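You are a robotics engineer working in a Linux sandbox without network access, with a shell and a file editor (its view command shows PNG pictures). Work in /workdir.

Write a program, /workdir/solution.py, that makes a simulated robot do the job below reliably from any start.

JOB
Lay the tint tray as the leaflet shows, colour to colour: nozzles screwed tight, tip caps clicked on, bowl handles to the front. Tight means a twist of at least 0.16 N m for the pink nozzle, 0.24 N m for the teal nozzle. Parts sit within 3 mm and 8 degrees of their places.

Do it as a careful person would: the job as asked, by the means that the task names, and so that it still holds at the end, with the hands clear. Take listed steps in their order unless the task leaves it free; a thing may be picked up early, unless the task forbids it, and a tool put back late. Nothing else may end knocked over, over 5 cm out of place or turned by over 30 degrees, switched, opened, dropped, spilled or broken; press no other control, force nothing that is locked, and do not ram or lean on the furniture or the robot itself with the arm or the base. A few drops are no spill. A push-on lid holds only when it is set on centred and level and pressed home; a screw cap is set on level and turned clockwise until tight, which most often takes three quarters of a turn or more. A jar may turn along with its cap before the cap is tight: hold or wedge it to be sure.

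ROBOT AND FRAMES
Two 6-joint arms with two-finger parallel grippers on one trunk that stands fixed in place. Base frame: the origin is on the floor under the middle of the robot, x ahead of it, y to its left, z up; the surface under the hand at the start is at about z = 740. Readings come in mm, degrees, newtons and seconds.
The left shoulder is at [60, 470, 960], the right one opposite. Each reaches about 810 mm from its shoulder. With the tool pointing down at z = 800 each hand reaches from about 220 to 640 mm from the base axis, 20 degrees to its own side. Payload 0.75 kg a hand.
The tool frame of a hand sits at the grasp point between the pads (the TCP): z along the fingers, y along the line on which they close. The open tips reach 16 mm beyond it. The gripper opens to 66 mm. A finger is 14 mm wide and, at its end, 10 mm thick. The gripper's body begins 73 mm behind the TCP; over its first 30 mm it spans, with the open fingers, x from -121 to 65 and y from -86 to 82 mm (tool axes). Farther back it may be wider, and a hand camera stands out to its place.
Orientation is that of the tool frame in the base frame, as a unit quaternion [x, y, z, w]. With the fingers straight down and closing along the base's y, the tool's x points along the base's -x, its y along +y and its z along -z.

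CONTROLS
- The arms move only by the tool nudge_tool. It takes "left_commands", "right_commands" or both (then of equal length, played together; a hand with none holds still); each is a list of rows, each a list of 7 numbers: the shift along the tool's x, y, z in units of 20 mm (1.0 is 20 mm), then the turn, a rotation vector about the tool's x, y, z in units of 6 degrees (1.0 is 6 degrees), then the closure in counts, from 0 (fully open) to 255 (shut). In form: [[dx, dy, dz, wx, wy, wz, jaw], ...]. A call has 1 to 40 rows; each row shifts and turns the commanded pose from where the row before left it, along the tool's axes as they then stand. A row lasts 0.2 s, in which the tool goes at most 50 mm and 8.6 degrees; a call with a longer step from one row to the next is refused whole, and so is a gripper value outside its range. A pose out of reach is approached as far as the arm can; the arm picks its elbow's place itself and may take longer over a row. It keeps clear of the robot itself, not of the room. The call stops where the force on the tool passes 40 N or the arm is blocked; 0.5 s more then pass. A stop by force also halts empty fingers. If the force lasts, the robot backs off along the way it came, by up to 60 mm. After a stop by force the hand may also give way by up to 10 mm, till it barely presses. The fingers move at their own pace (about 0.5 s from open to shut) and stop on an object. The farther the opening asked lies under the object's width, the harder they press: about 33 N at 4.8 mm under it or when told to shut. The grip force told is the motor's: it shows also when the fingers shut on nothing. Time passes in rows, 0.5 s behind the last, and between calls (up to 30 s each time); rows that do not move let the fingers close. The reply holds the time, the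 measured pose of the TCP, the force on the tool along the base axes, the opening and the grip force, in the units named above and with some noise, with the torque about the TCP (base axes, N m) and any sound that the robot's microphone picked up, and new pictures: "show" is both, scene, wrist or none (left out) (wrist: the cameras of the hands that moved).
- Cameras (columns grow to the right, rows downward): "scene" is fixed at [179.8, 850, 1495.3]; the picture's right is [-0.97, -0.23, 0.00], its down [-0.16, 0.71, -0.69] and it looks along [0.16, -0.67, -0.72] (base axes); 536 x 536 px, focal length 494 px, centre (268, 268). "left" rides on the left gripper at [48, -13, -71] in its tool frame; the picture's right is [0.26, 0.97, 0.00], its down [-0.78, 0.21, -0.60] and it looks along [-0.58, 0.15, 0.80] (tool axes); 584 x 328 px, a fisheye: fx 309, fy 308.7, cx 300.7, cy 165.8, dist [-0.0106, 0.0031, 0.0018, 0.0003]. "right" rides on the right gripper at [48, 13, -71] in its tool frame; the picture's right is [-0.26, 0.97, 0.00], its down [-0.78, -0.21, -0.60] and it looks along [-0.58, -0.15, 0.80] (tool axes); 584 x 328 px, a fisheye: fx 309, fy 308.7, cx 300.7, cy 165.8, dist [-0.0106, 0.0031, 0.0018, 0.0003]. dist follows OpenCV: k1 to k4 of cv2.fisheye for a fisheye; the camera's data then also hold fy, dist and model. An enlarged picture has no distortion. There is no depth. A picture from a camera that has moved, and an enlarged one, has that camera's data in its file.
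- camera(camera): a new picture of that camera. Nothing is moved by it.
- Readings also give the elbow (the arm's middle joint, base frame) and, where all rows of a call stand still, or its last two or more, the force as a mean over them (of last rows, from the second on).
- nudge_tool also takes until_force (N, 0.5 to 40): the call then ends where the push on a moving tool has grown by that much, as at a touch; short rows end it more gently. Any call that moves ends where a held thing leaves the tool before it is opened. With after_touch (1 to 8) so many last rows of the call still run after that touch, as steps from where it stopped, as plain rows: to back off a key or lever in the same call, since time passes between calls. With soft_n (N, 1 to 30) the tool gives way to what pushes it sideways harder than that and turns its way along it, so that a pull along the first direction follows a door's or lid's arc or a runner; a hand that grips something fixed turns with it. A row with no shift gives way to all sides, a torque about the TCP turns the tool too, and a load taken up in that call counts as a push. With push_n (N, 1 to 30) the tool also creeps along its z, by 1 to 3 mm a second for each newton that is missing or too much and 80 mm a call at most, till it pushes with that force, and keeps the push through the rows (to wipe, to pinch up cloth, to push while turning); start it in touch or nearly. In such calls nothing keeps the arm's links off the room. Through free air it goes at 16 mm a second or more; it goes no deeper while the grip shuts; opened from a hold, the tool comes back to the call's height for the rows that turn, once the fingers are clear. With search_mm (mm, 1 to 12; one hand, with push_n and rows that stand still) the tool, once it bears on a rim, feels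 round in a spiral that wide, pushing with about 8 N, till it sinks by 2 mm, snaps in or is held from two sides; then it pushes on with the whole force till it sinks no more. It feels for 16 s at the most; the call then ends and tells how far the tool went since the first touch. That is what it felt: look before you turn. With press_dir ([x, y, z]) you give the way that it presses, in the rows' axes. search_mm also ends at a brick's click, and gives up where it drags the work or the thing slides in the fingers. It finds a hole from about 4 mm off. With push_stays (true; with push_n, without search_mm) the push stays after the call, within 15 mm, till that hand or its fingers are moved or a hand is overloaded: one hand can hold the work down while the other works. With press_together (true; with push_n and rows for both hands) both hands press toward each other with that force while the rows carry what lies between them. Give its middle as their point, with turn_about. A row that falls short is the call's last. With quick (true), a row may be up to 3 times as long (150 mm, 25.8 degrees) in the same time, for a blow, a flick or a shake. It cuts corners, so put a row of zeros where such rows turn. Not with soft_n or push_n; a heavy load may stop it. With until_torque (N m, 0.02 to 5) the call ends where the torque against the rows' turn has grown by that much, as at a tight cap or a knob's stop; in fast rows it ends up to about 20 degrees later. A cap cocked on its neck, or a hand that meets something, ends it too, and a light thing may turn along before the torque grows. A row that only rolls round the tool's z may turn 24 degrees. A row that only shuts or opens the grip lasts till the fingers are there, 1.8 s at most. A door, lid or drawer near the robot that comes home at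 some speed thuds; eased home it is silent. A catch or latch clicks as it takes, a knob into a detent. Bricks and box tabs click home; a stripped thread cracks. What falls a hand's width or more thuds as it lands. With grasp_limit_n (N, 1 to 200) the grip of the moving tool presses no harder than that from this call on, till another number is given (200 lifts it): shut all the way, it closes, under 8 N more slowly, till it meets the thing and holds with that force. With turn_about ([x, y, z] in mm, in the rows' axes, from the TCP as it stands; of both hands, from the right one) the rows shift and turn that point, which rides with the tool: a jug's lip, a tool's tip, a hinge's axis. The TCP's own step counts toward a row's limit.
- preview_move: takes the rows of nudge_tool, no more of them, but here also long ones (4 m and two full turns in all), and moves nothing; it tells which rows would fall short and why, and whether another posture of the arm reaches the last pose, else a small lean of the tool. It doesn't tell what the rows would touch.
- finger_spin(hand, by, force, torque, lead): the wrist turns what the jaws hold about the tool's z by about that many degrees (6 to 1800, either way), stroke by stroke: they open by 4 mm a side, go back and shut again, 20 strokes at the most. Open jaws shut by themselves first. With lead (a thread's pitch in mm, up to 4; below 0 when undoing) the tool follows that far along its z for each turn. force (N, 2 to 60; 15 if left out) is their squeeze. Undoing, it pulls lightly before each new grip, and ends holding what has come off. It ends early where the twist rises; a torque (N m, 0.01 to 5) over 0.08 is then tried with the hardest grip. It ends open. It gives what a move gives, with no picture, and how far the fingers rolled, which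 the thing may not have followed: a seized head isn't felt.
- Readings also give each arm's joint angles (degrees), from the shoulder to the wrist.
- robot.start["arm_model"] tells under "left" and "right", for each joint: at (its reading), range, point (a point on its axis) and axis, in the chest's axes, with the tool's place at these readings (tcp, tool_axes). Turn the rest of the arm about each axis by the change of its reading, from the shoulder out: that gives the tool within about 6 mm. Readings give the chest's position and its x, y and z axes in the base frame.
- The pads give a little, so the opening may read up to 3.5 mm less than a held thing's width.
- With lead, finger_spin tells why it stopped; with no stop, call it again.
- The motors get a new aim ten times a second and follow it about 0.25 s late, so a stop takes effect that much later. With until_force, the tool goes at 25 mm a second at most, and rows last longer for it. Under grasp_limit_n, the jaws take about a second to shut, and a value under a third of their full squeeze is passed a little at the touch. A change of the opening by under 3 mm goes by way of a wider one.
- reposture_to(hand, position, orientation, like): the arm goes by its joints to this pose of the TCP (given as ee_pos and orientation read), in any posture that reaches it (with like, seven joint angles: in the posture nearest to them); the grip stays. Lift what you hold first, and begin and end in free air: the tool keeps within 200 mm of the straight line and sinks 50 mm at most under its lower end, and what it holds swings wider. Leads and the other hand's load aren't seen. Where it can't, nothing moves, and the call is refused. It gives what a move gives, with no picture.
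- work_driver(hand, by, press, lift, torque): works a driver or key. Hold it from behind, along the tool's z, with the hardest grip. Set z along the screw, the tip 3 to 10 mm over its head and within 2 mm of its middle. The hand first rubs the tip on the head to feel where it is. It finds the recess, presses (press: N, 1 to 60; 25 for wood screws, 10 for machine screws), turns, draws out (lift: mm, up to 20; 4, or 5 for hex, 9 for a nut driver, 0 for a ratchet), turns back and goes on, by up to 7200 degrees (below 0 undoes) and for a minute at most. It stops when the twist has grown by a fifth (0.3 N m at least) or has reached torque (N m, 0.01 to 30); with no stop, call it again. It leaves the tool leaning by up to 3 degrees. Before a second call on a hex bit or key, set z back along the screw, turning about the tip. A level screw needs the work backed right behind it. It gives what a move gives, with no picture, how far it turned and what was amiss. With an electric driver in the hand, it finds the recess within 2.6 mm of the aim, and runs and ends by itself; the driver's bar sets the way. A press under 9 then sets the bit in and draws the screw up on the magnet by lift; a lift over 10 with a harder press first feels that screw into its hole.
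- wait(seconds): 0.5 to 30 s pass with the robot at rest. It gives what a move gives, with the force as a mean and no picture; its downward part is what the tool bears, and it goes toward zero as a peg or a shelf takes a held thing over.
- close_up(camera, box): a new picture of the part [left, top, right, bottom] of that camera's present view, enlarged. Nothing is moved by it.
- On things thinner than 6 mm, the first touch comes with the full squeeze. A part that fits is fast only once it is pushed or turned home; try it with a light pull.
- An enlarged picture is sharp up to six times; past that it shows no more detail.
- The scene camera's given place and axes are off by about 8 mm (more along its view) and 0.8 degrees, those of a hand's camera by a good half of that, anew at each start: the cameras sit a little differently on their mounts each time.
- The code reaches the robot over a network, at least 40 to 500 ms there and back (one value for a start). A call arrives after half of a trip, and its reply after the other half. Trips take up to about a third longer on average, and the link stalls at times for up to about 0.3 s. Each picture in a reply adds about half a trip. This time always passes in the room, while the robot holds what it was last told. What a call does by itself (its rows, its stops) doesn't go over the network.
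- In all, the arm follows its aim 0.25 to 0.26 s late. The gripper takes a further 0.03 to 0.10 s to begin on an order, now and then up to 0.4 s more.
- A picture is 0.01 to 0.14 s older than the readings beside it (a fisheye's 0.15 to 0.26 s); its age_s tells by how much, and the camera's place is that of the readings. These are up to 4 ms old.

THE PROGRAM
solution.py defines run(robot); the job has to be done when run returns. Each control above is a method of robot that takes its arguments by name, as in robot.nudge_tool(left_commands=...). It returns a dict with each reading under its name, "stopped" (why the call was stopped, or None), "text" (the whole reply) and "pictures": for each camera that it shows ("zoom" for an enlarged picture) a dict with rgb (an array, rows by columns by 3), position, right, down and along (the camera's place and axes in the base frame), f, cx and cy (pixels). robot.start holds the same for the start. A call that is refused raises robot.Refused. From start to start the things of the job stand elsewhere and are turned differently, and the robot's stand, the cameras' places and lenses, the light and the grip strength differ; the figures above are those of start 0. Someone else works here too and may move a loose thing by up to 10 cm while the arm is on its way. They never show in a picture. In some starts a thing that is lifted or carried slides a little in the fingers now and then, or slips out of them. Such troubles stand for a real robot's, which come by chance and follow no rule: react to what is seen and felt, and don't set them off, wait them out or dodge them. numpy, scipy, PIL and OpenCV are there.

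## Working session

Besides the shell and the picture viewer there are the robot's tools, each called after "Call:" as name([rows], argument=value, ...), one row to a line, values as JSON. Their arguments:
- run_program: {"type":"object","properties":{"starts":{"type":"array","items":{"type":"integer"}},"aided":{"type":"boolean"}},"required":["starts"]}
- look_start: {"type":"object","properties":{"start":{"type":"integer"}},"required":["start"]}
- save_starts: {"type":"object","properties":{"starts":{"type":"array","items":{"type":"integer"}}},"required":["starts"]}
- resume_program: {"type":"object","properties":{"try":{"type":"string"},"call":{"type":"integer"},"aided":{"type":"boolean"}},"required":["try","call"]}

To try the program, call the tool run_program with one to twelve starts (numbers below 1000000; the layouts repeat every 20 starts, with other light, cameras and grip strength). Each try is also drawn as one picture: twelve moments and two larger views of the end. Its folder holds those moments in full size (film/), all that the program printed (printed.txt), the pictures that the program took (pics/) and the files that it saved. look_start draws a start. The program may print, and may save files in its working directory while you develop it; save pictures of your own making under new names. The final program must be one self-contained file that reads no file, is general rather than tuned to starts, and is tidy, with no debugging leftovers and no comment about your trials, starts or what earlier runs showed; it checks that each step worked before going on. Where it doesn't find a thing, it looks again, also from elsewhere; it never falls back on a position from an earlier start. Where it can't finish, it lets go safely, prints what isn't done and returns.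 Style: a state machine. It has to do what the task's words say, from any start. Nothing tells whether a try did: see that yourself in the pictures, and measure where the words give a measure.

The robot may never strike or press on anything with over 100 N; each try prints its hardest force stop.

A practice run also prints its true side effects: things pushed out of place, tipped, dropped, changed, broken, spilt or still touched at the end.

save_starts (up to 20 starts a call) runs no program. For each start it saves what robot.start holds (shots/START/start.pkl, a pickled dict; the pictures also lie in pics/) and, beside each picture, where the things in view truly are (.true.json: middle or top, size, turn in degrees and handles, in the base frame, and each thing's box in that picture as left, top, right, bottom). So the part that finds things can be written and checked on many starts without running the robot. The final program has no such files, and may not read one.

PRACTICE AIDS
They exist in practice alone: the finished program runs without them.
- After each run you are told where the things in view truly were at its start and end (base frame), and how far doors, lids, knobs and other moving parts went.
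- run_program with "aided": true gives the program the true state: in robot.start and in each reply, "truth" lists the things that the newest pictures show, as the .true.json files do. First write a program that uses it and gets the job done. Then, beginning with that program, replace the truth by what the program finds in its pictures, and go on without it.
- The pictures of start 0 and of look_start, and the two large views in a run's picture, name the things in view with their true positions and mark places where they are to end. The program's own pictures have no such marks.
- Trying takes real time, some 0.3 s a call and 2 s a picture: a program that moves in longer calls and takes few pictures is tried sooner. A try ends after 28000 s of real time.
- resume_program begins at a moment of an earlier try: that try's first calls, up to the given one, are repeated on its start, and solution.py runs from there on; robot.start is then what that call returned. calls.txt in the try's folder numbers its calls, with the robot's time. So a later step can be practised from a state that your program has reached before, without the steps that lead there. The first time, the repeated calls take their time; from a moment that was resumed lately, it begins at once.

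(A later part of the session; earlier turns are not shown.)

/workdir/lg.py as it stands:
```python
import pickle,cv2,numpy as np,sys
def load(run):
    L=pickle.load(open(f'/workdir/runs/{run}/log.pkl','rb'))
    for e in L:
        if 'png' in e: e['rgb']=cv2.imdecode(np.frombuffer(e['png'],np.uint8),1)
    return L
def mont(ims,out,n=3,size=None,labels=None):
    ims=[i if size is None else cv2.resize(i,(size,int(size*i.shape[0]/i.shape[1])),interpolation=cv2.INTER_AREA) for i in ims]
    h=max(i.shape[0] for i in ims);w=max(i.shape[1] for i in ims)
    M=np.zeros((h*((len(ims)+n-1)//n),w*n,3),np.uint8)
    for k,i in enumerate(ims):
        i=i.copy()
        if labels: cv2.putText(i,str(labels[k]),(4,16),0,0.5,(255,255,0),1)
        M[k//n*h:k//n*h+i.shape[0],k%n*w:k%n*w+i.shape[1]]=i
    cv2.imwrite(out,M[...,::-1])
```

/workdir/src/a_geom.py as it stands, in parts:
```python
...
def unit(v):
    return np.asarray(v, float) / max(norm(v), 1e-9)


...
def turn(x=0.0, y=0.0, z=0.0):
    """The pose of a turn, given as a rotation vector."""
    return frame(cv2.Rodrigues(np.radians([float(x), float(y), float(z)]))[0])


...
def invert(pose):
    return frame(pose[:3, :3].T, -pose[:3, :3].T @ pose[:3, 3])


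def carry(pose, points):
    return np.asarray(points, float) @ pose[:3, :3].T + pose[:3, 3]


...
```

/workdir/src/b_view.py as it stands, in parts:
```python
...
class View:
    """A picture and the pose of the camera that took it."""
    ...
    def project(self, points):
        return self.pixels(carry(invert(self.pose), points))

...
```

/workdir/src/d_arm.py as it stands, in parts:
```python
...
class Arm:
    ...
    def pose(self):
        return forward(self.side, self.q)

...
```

View /workdir/pics/m0.png

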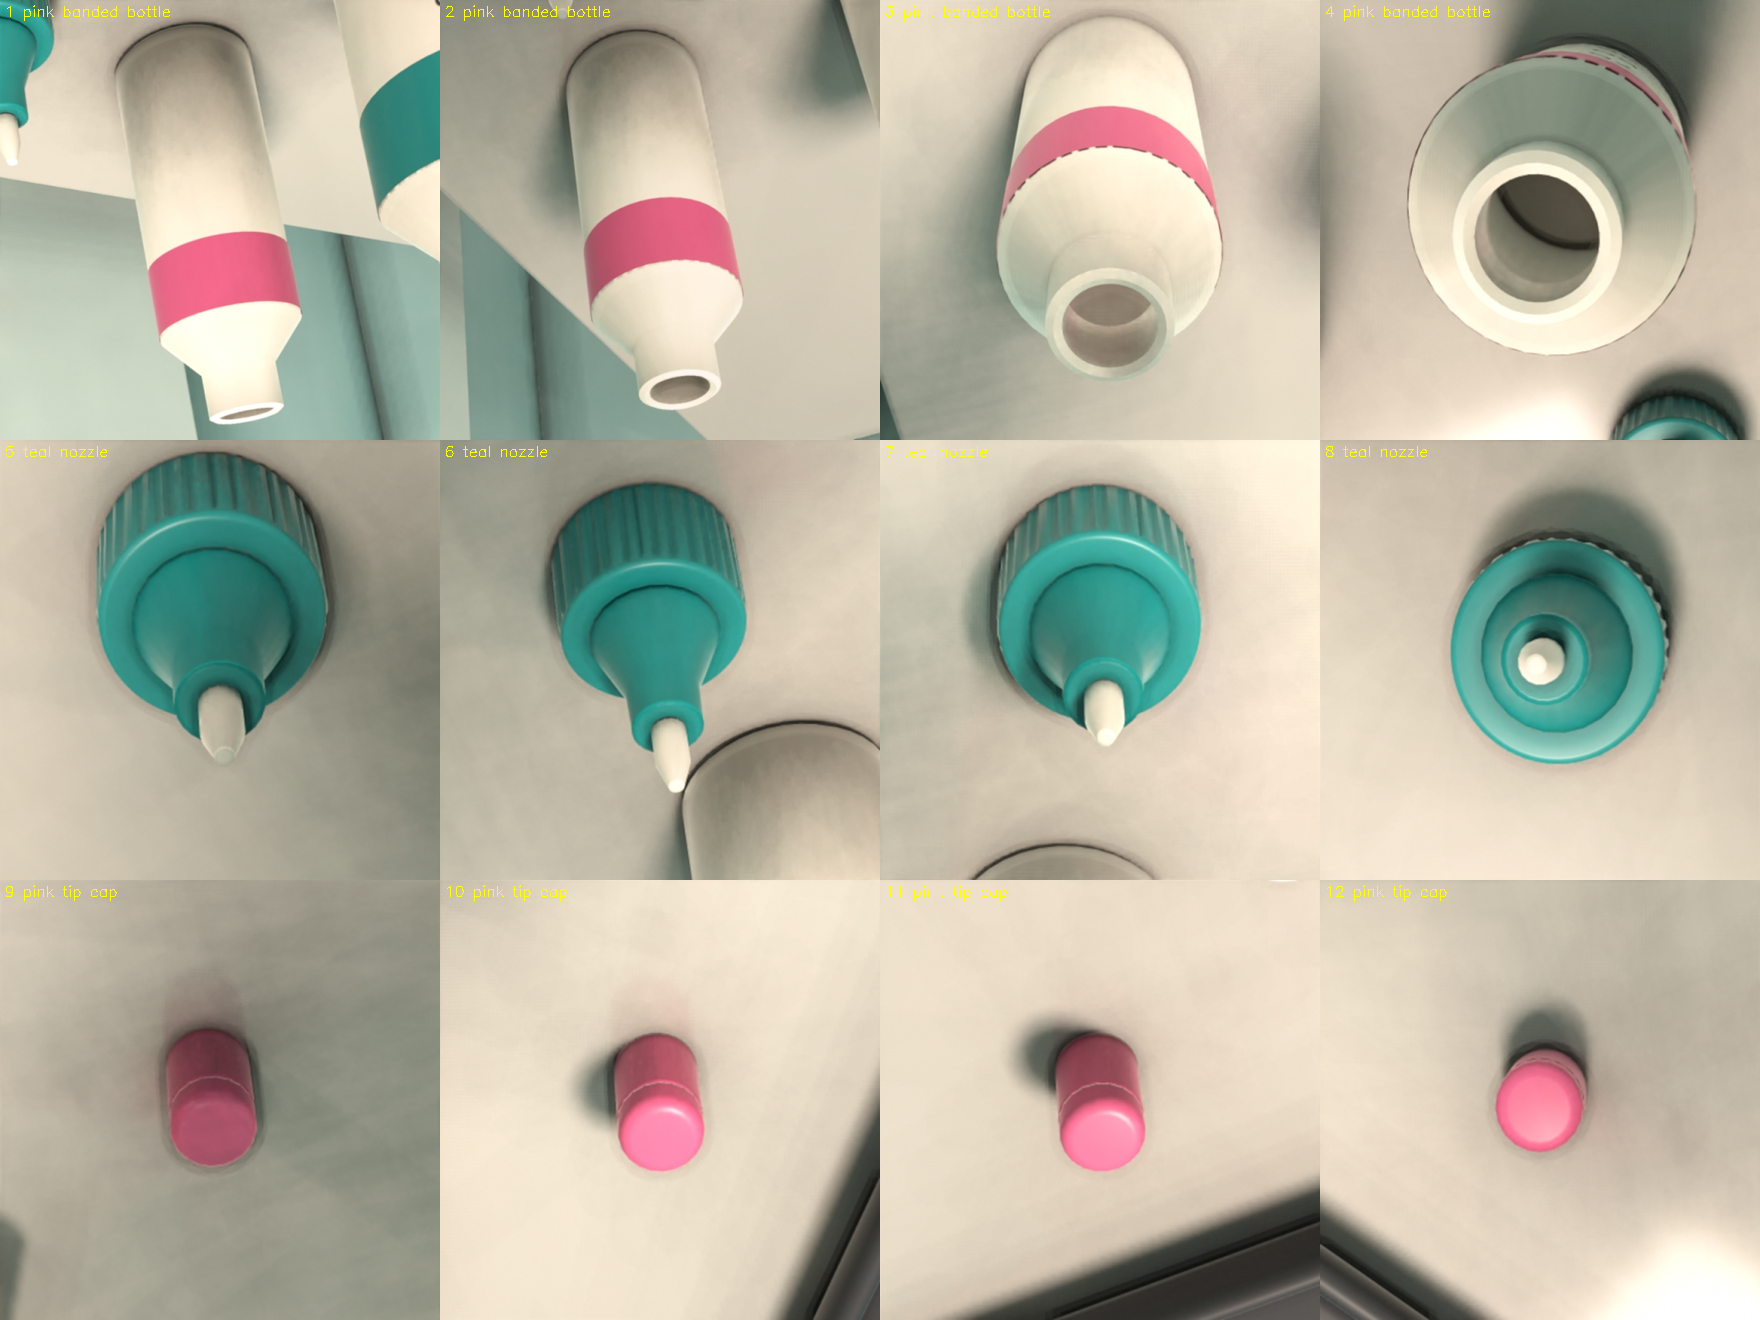

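View /workdir/pics/m1.png

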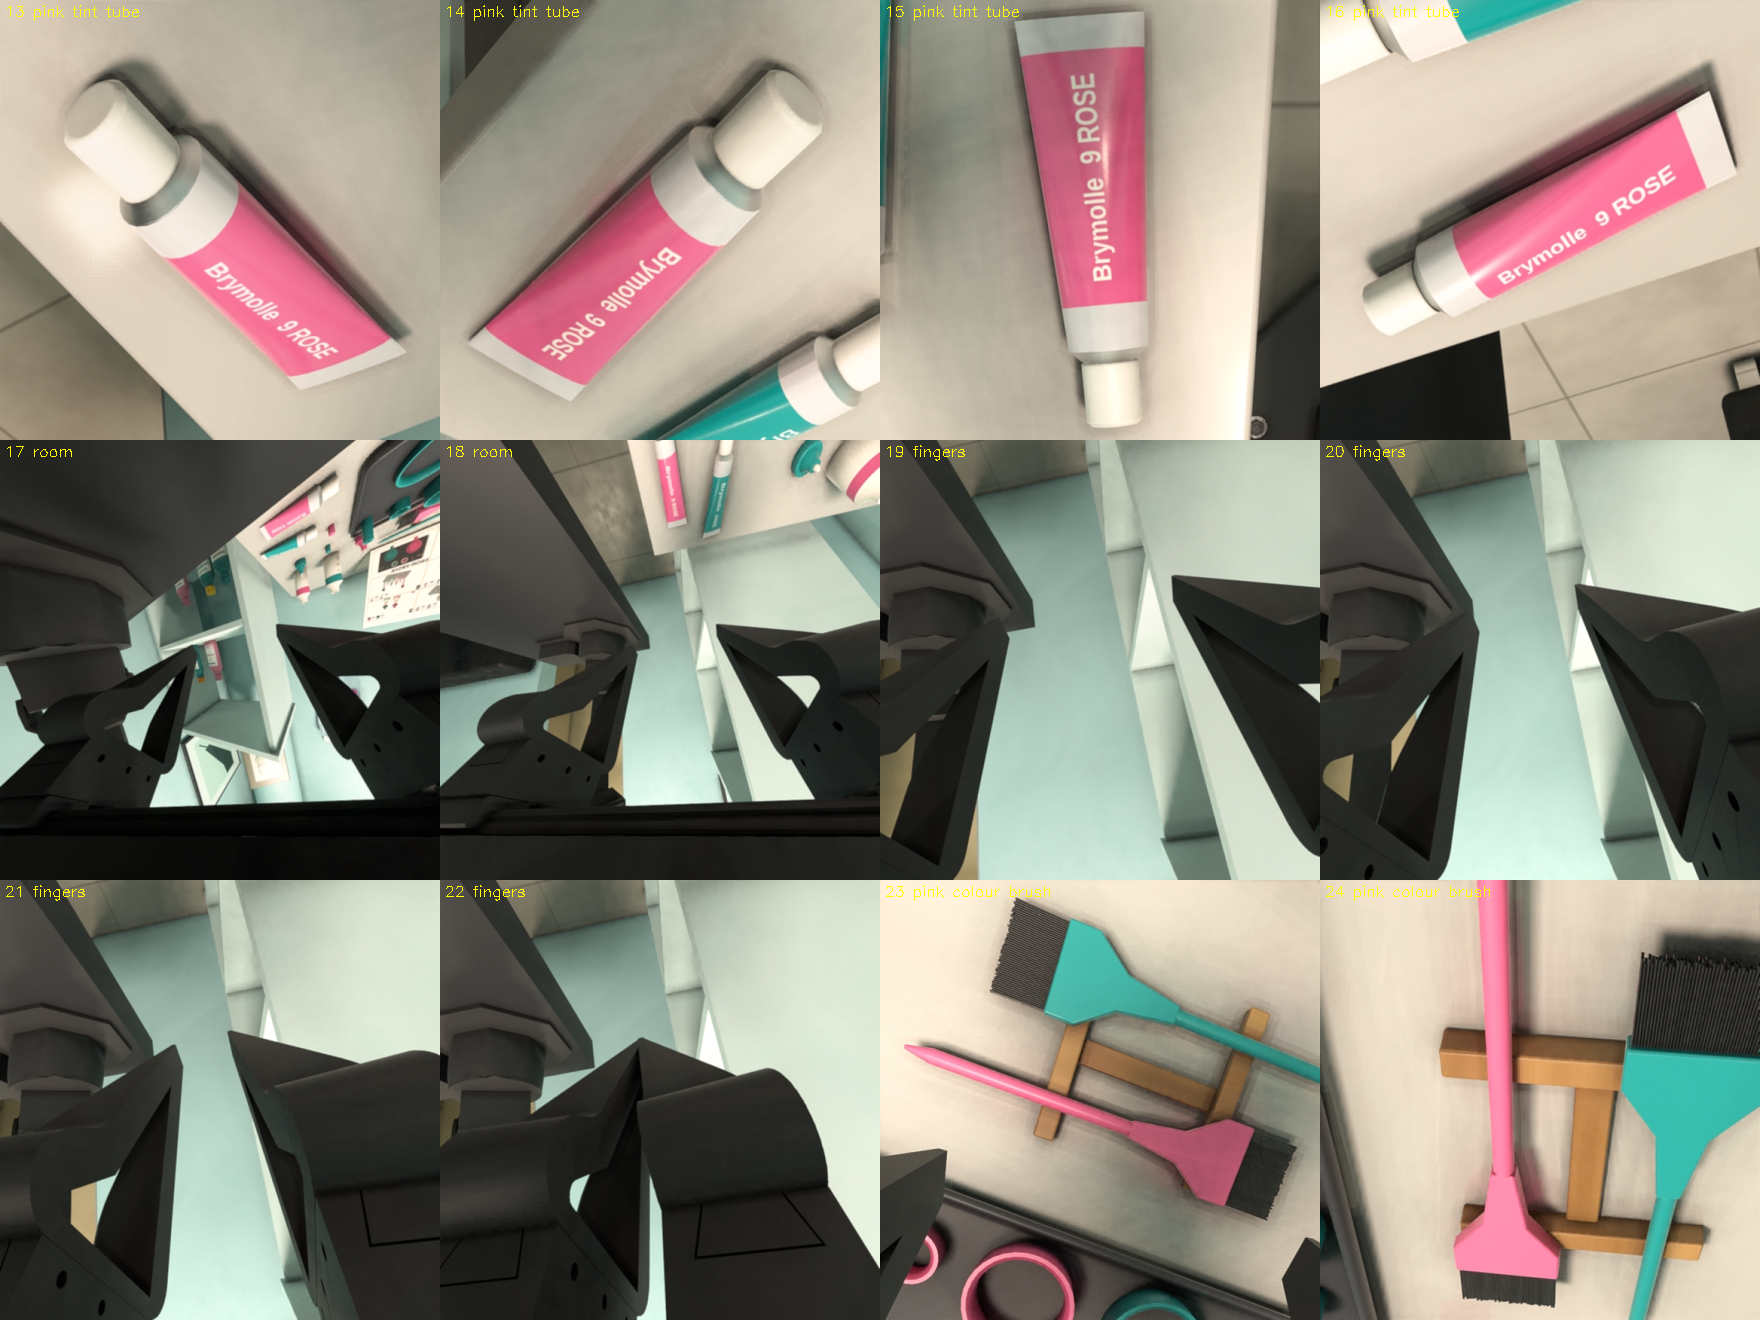

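View /workdir/pics/m2.png

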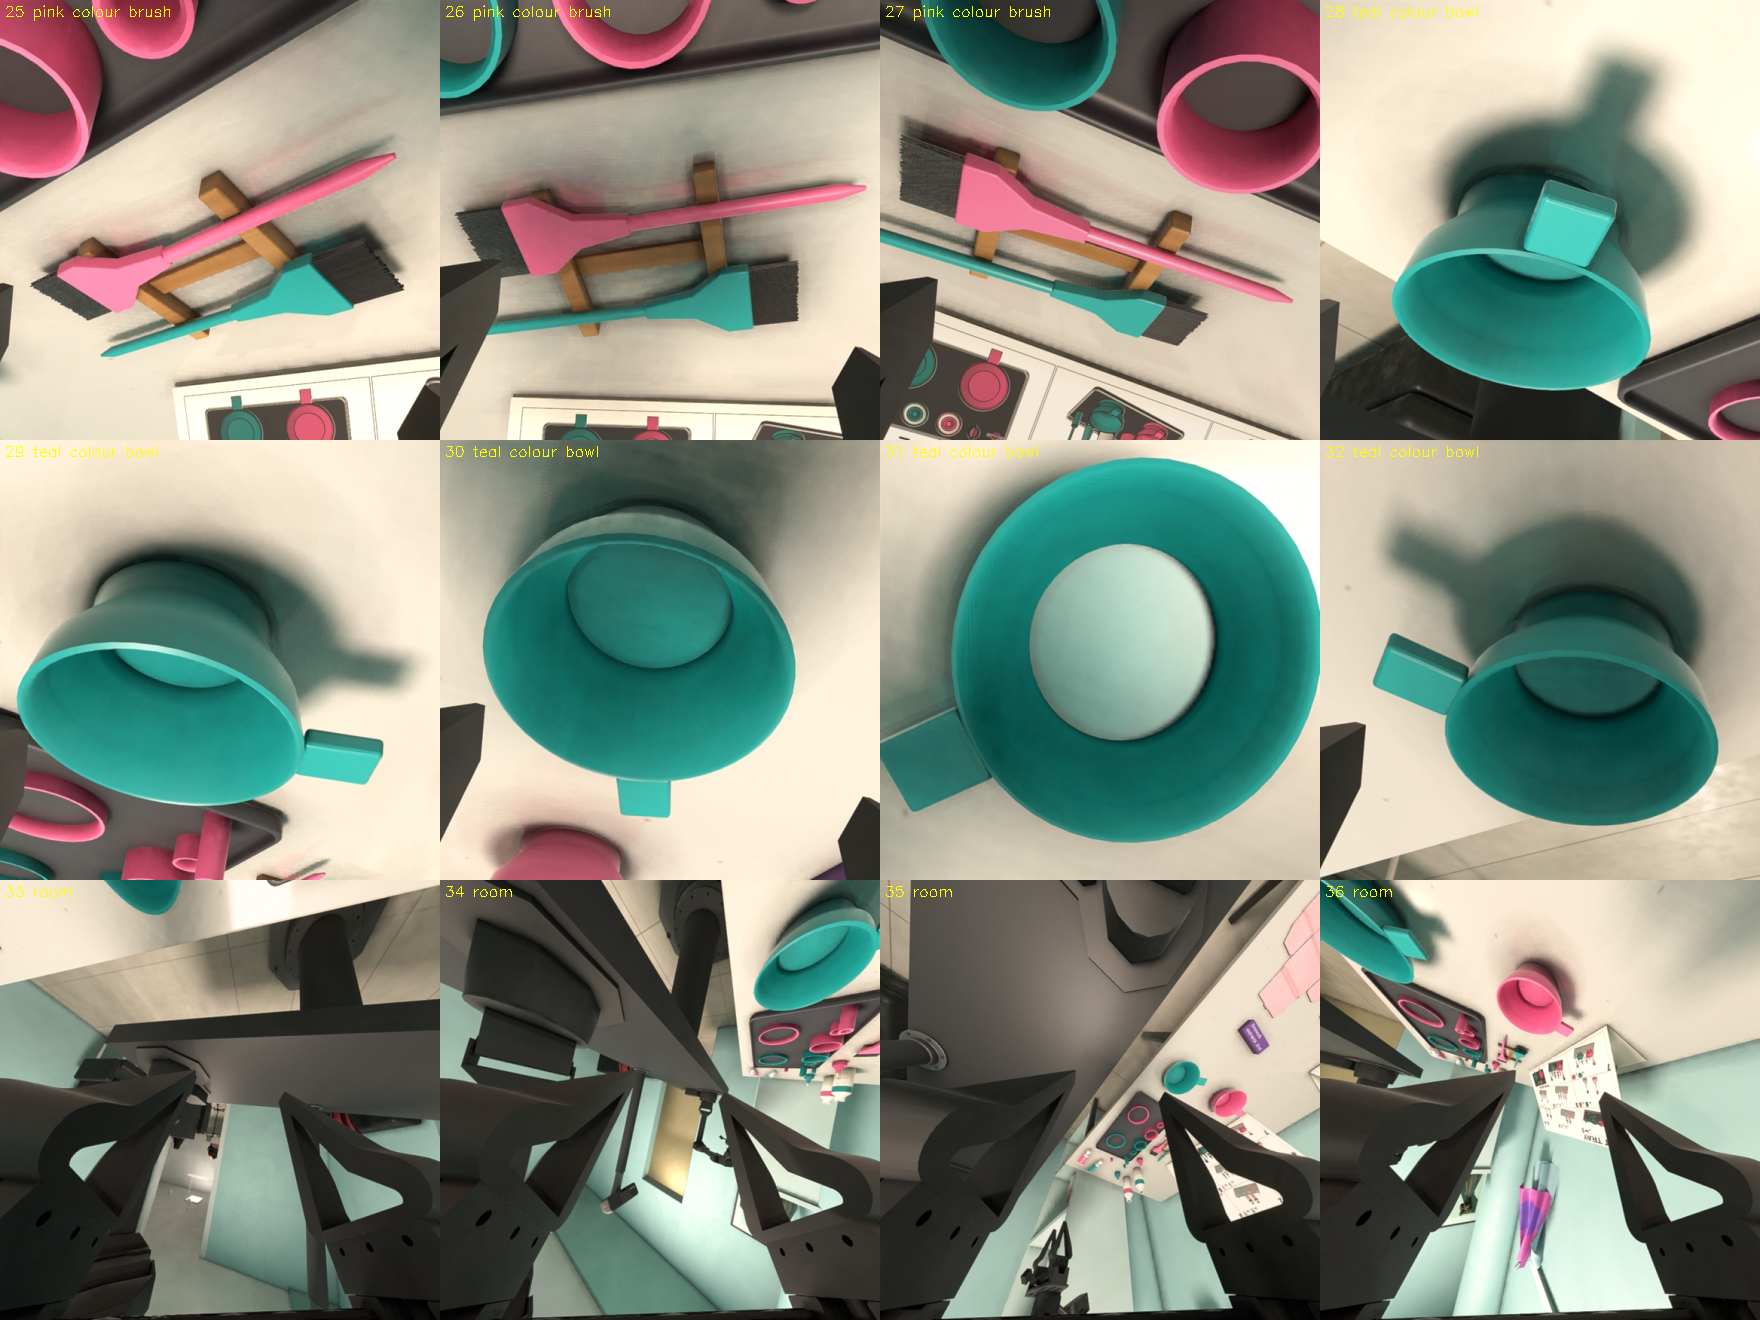

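View /workdir/pics/m3.png

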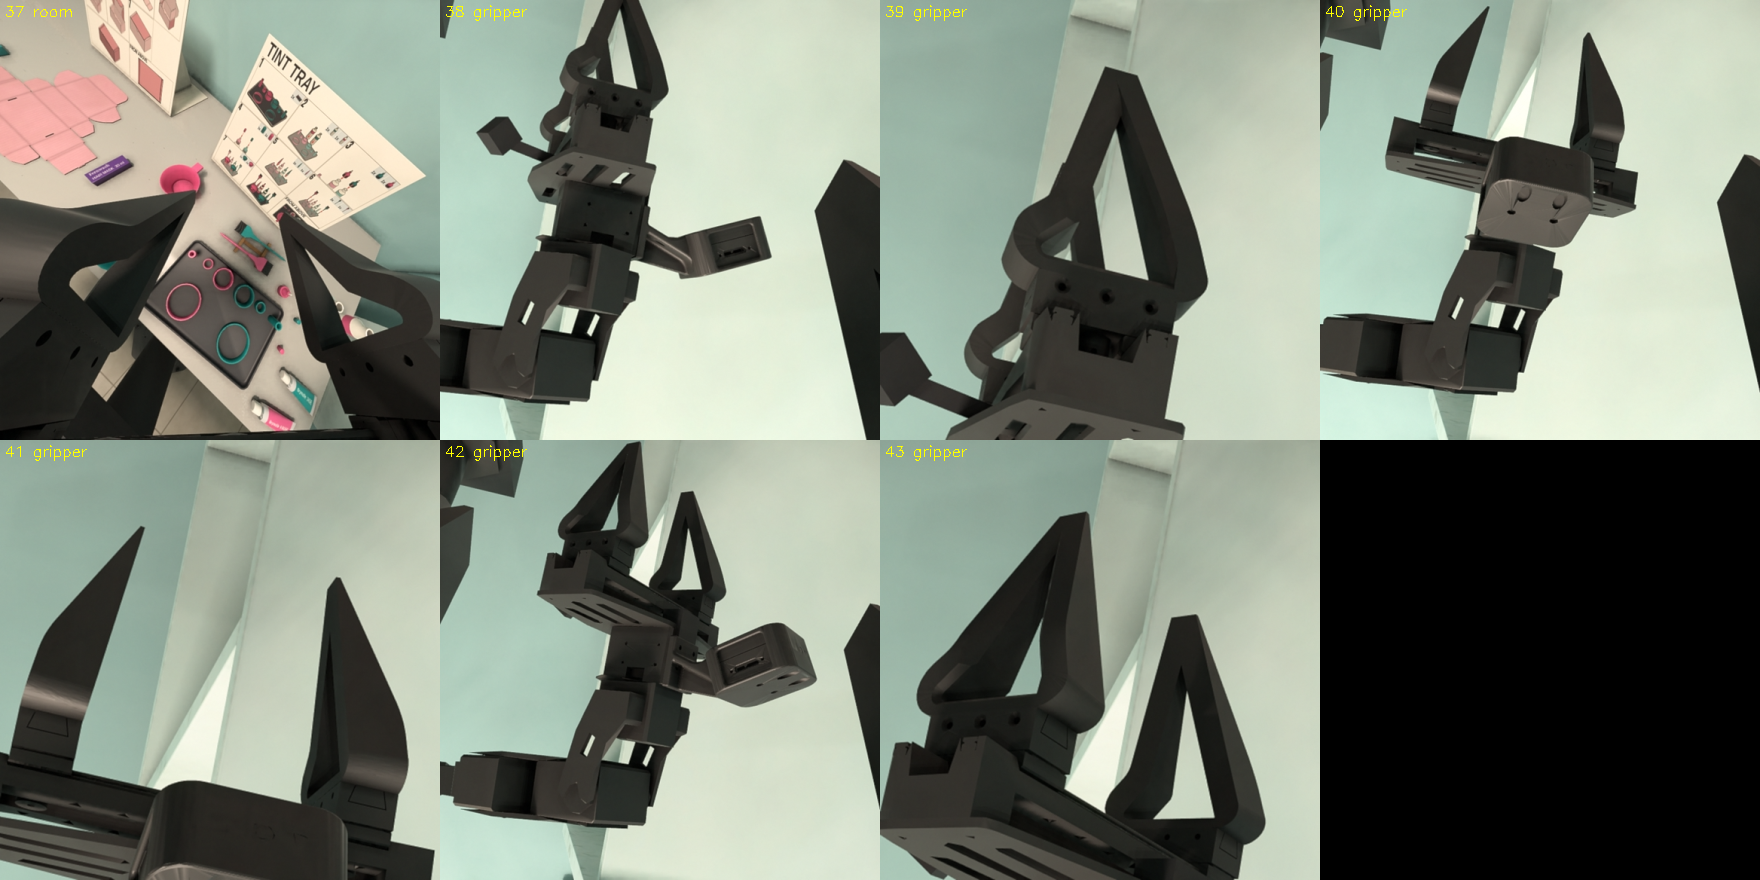

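```bash
cd /workdir && cat > mk.sh <<'E'
cat src/a_geom.py src/b_view.py src/c_shapes0.py src/d_arm.py > lib0.py
E
sh mk.sh; cat >> lg.py <<'E'
def toview(e,S):
    p=e['pose'];v=S.View(dict(rgb=e['rgb'],position=p[:3,3],right=p[:3,0],down=p[:3,1],along=p[:3,2],f=e['f'],cx=e['c'][0],cy=e['c'][1]))
    return v
def rectify(v,o,ex,ey,xr,yr,s,grid=10):
    X,Y=np.meshgrid(np.arange(xr[0],xr[1],1/s)+.5/s,np.arange(yr[1],yr[0],-1/s)-.5/s)
    P=np.array(o,float)+X[...,None]*np.array(ex)+Y[...,None]*np.array(ey)
    p=(v.project(P)-.5).astype(np.float32);im=cv2.remap(v.rgb,p[...,0],p[...,1],cv2.INTER_CUBIC)
    if grid:
        ov=im.copy()
        for x in range(int(np.ceil(xr[0]/grid))*grid,int(xr[1]),grid):
            c=int((x-xr[0])*s);cv2.line(ov,(c,0),(c,im.shape[0]),(0,0,255),1);cv2.putText(im,str(x),(c+2,im.shape[0]-4),0,.35,(0,0,255),1);cv2.putText(ov,str(x),(c+2,im.shape[0]-4),0,.35,(0,0,255),1)
        for y in range(int(np.ceil(yr[0]/grid))*grid,int(yr[1]),grid):
            c=int((yr[1]-y)*s);cv2.line(ov,(0,c),(im.shape[1],c),(0,0,255),1);cv2.putText(im,str(y),(2,c-2),0,.35,(0,0,255),1);cv2.putText(ov,str(y),(2,c-2),0,.35,(0,0,255),1)
        im=cv2.addWeighted(im,.65,ov,.35,0)
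    return im
E
python -c "
from lg import *
import lib0 as S
L=load('008_start14');T=L[0]['truth']
ims=[]
for i,xr,yr,s in((1,(-32,32),(-10,125),6),(2,(-32,32),(-10,125),6),(6,(-20,20),(-20,58),10),(5,(-20,20),(-20,58),10)):
    e=L[i];v=toview(e,S);c=np.array(T[e['tag']]['centre'],float);c[2]=740;c[0]-=1.3
    d=c-v.pose[:3,3];print(np.degrees(np.arctan2(-d[2],np.hypot(*d[:2]))));d[2]=0;d=S.unit(d);ex=np.cross(d,S.UP)
    ims.append(rectify(v,c,ex,S.UP,xr,yr,s))
mont(ims,'pics/a.png',4)
"
```

```text
33.12146763798973
47.574443880523376
47.856337832428416
63.08859013256967
```

View /workdir/pics/a.png

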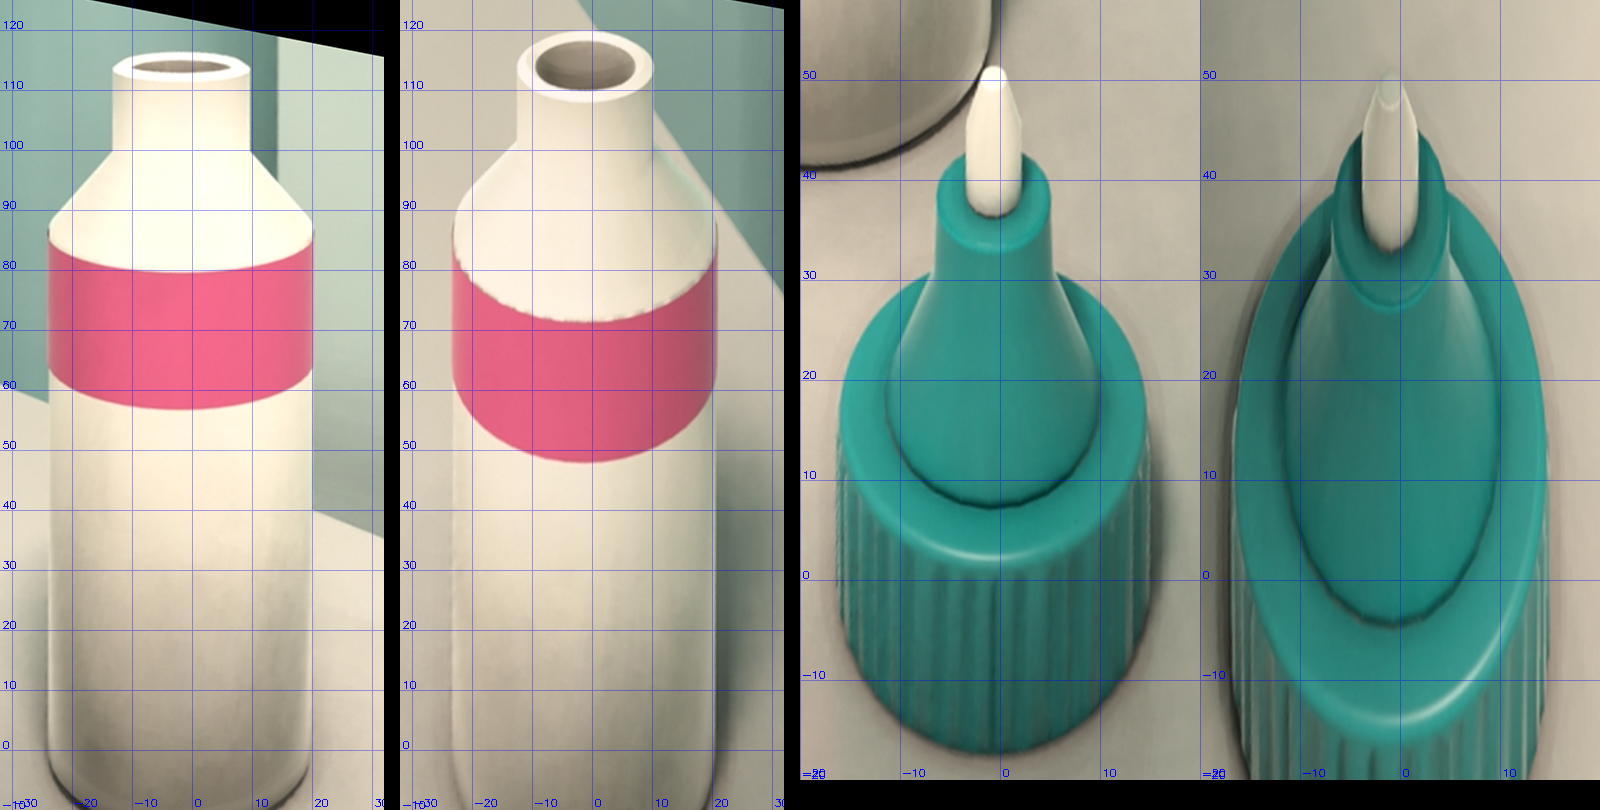

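```bash
cd /workdir && python -c "
from lg import *
import lib0 as S
L=load('008_start14');T=L[0]['truth']
for n in ('pink tint tube','pink colour brush','teal colour bowl','brush rest','pink tip cap'): print(T[n])
ims=[]
for i,z in((15,752),(16,750),(13,750)):
    e=L[i];v=toview(e,S);c=np.array(T[e['tag']]['centre'],float);c[2]=z;c[0]-=1.3;R=S.turn(z=T[e['tag']]['yaw']+90)[:3,:3]
    print(v.pose[:3,3]-c)
    ims.append(rectify(v,c,R[:,0],R[:,1],(-70,70),(-28,28),6))
for i,z in((23,757),(26,757),(25,757)):
    e=L[i];v=toview(e,S);c=np.array(T[e['tag']]['centre'],float);c[2]=z;c[0]-=1.3;R=S.turn(z=T[e['tag']]['yaw']+90)[:3,:3]
    print(v.pose[:3,3]-c)
    ims.append(rectify(v,c,R[:,0],R[:,1],(-105,105),(-30,90),4))
mont([ims[k] for k in(0,3,1,4,2,5)],'pics/a.png',2)
"
```

```text
{'name': 'pink tint tube', 'centre': [331.0, -213.0, 750.0], 'size': [38.0, 25.0, 120.0], 'yaw': 6.0, 'tilt': 94, 'foot_top_z': [730.0, 769.0]}
{'name': 'pink colour brush', 'centre': [577.0, 85.0, 753.0], 'size': [7.0, 40.0, 190.0], 'yaw': -173.0, 'tilt': 90, 'foot_top_z': [750.0, 757.0]}
{'name': 'teal colour bowl', 'centre': [389.0, 328.0, 766.0], 'size': [136.0, 105.0, 53.0], 'yaw': 27.0, 'tilt': 0, 'foot_top_z': [740.0, 793.0]}
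{'name': 'brush rest', 'centre': [606.0, 73.0, 745.0], 'size': [90.0, 90.0, 10.0], 'yaw': -84.0, 'tilt': 0, 'foot_top_z': [740.0, 750.0]}
{'name': 'pink tip cap', 'centre': [450.0, -154.0, 749.0], 'size': [12.0, 12.0, 18.0], 'yaw': -121.0, 'tilt': 0, 'foot_top_z': [740.0, 758.0]}
[-25.10170049   0.29616013 271.73423101]
[182.38609625 -43.79024059 193.04901726]
[ 65.22497665 156.37774696 190.43304379]
[-20.01703076  19.80200719 259.09855802]
[-132.55831172   24.28786579  221.27843361]
[-169.77512476  152.11576504  160.68212192]
```

View /workdir/pics/a.png

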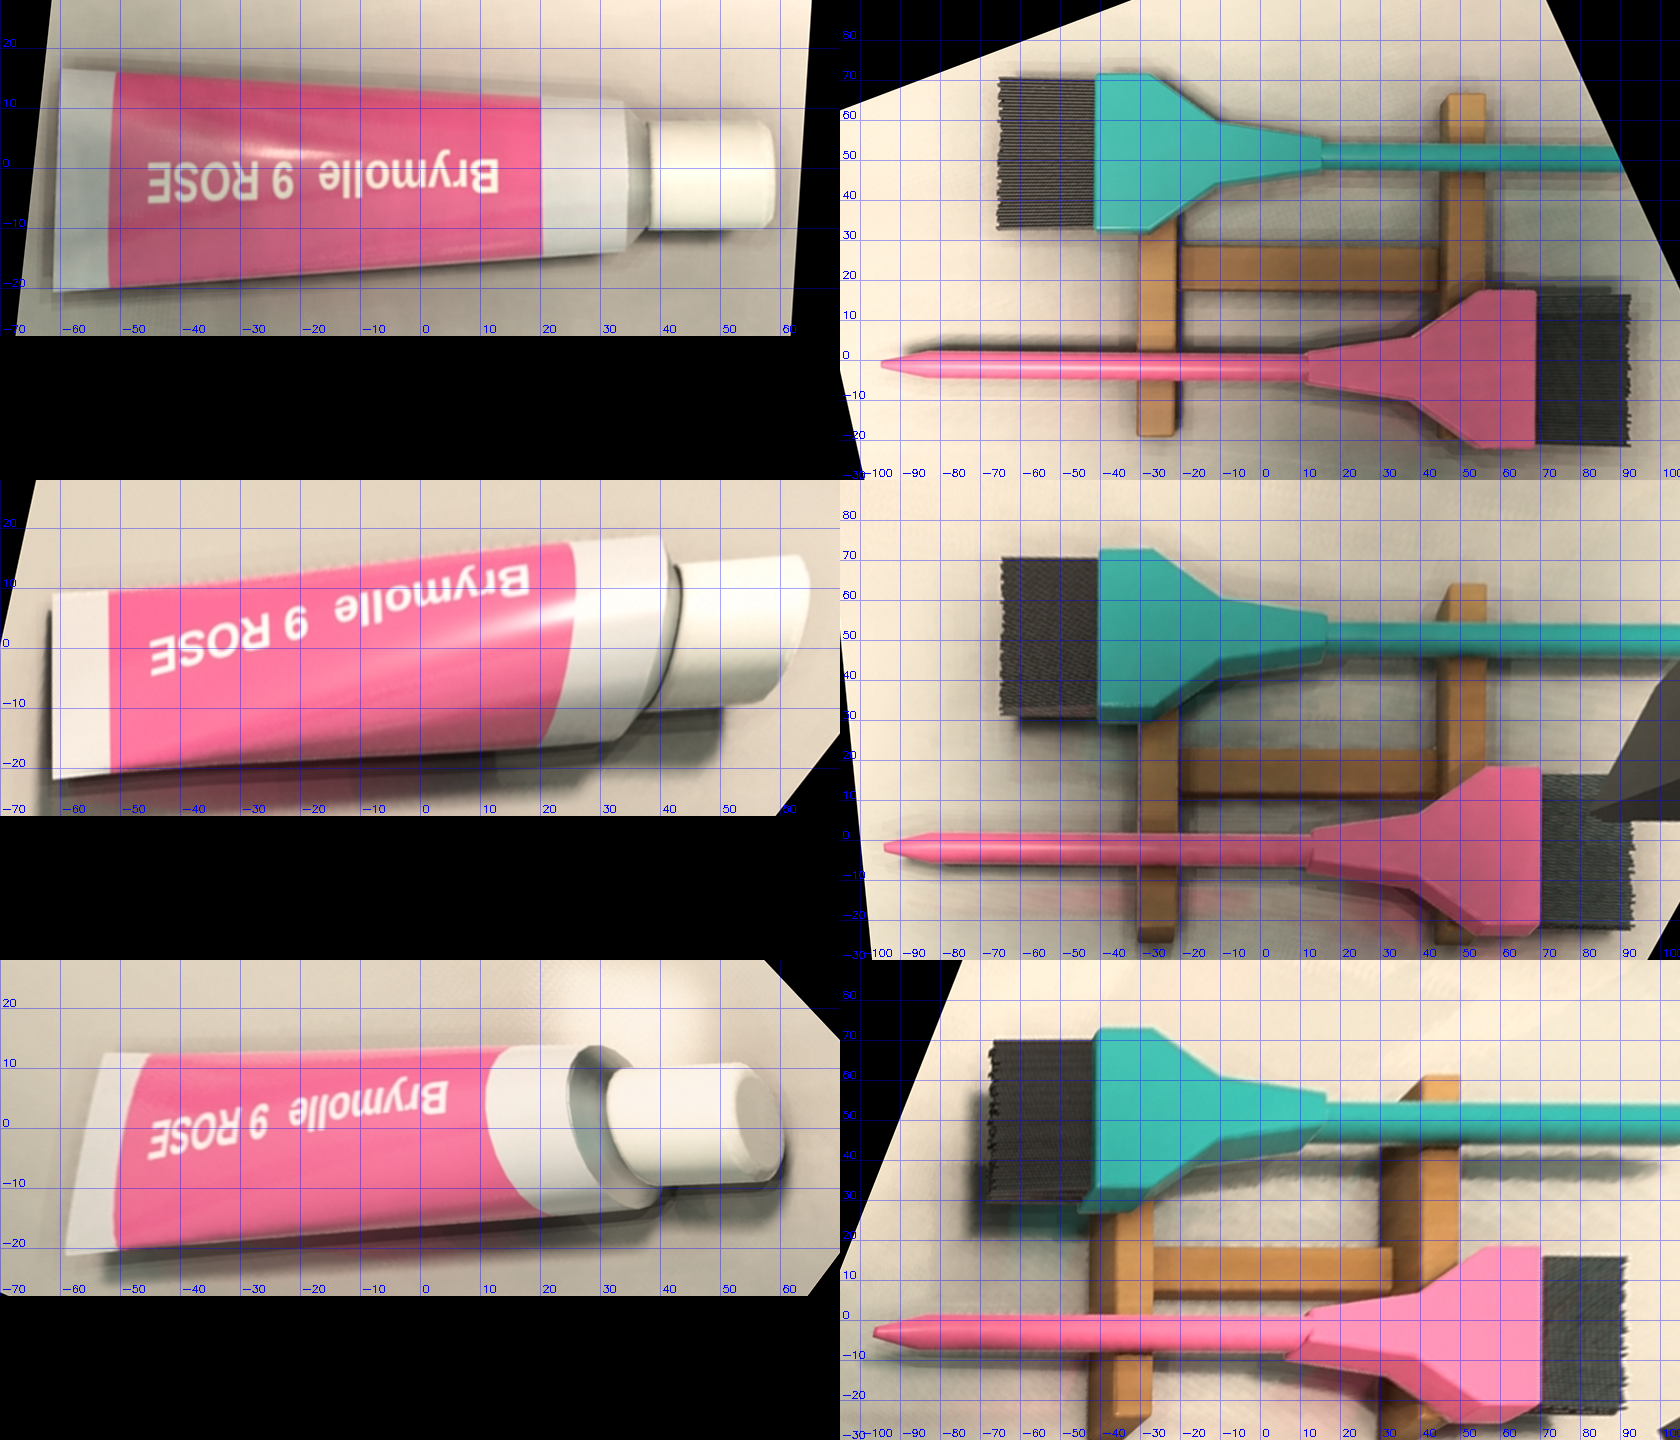

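```bash
cd /workdir && python -c "
from lg import *
import lib0 as S
L=load('008_start14');T=L[0]['truth']
ims=[]
for i,ax,off,xr,yr,s in((38,0,0,(-150,90),(-250,30),2.4),(39,0,1,(-50,50),(-90,26),5.8),(40,1,0,(-120,120),(-250,30),2.4),(41,1,0,(-70,70),(-90,26),5)):
    e=L[i];v=toview(e,S);P=e['tool'];c=S.carry(S.invert(P),v.pose[:3,3]);print(c,e['gap'])
    ims.append(rectify(v,P[:3,3]+P[:3,1]*off*np.sign(c[1])*38,P[:3,ax],P[:3,2],xr,yr,s,20 if s<3 else 10))
mont(ims,'pics/a.png',2)
"
```

```text
[  50.2308353   364.31276862 -171.88680697] 65.9
[  50.23050103  364.31363903 -171.98582312] 65.9
[-362.91264956   52.54386427 -174.0545833 ] 65.9
[-362.91122638   52.54408095 -174.15270726] 65.9
```

View /workdir/pics/a.png

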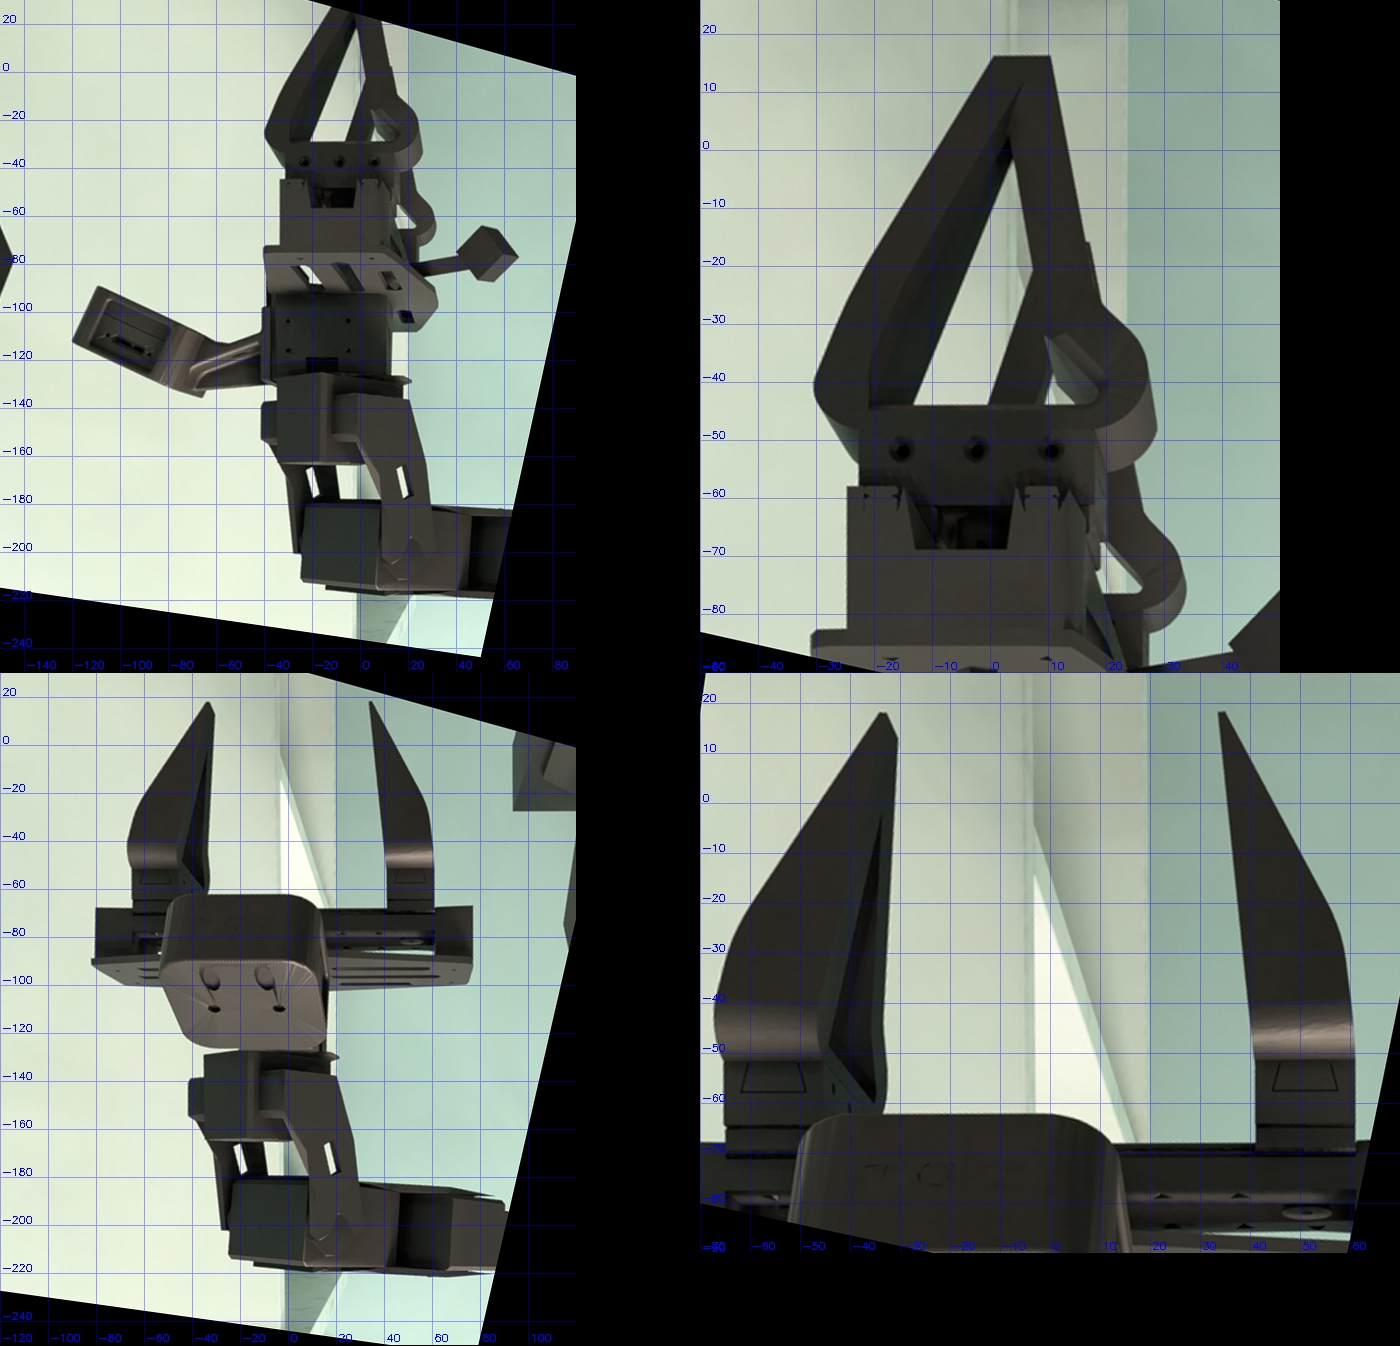

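```bash
cd /workdir && python -c "
from lg import *
import lib0 as S
L=load('008_start14');T=L[0]['truth']
ims=[]
for i in (29,28):
    e=L[i];v=toview(e,S);c=np.array(T[e['tag']]['centre'],float);c[2]=740;c[0]-=1.3
    d=c-v.pose[:3,3];print(np.degrees(np.arctan2(-d[2],np.hypot(*d[:2]))));d[2]=0;d=S.unit(d);ex=np.cross(d,S.UP)
    ims.append(rectify(v,c,ex,S.UP,(-85,85),(-45,95),5))
for i in (29,32):
    e=L[i];v=toview(e,S);c=np.array(T[e['tag']]['centre'],float);c[2]=793;c[0]-=1.3;R=S.turn(z=T[e['tag']]['yaw'])[:3,:3]
    print(v.pose[:3,3]-c)
    ims.append(rectify(v,c,R[:,0],R[:,1],(-85,85),(-70,70),5))
mont(ims,'pics/a.png',2)
"
```

```text
39.354420277419
39.142142037621205
[-89.90516882 199.84467313 126.70904464]
[ 150.1228453  -128.61009635  155.78342681]
```

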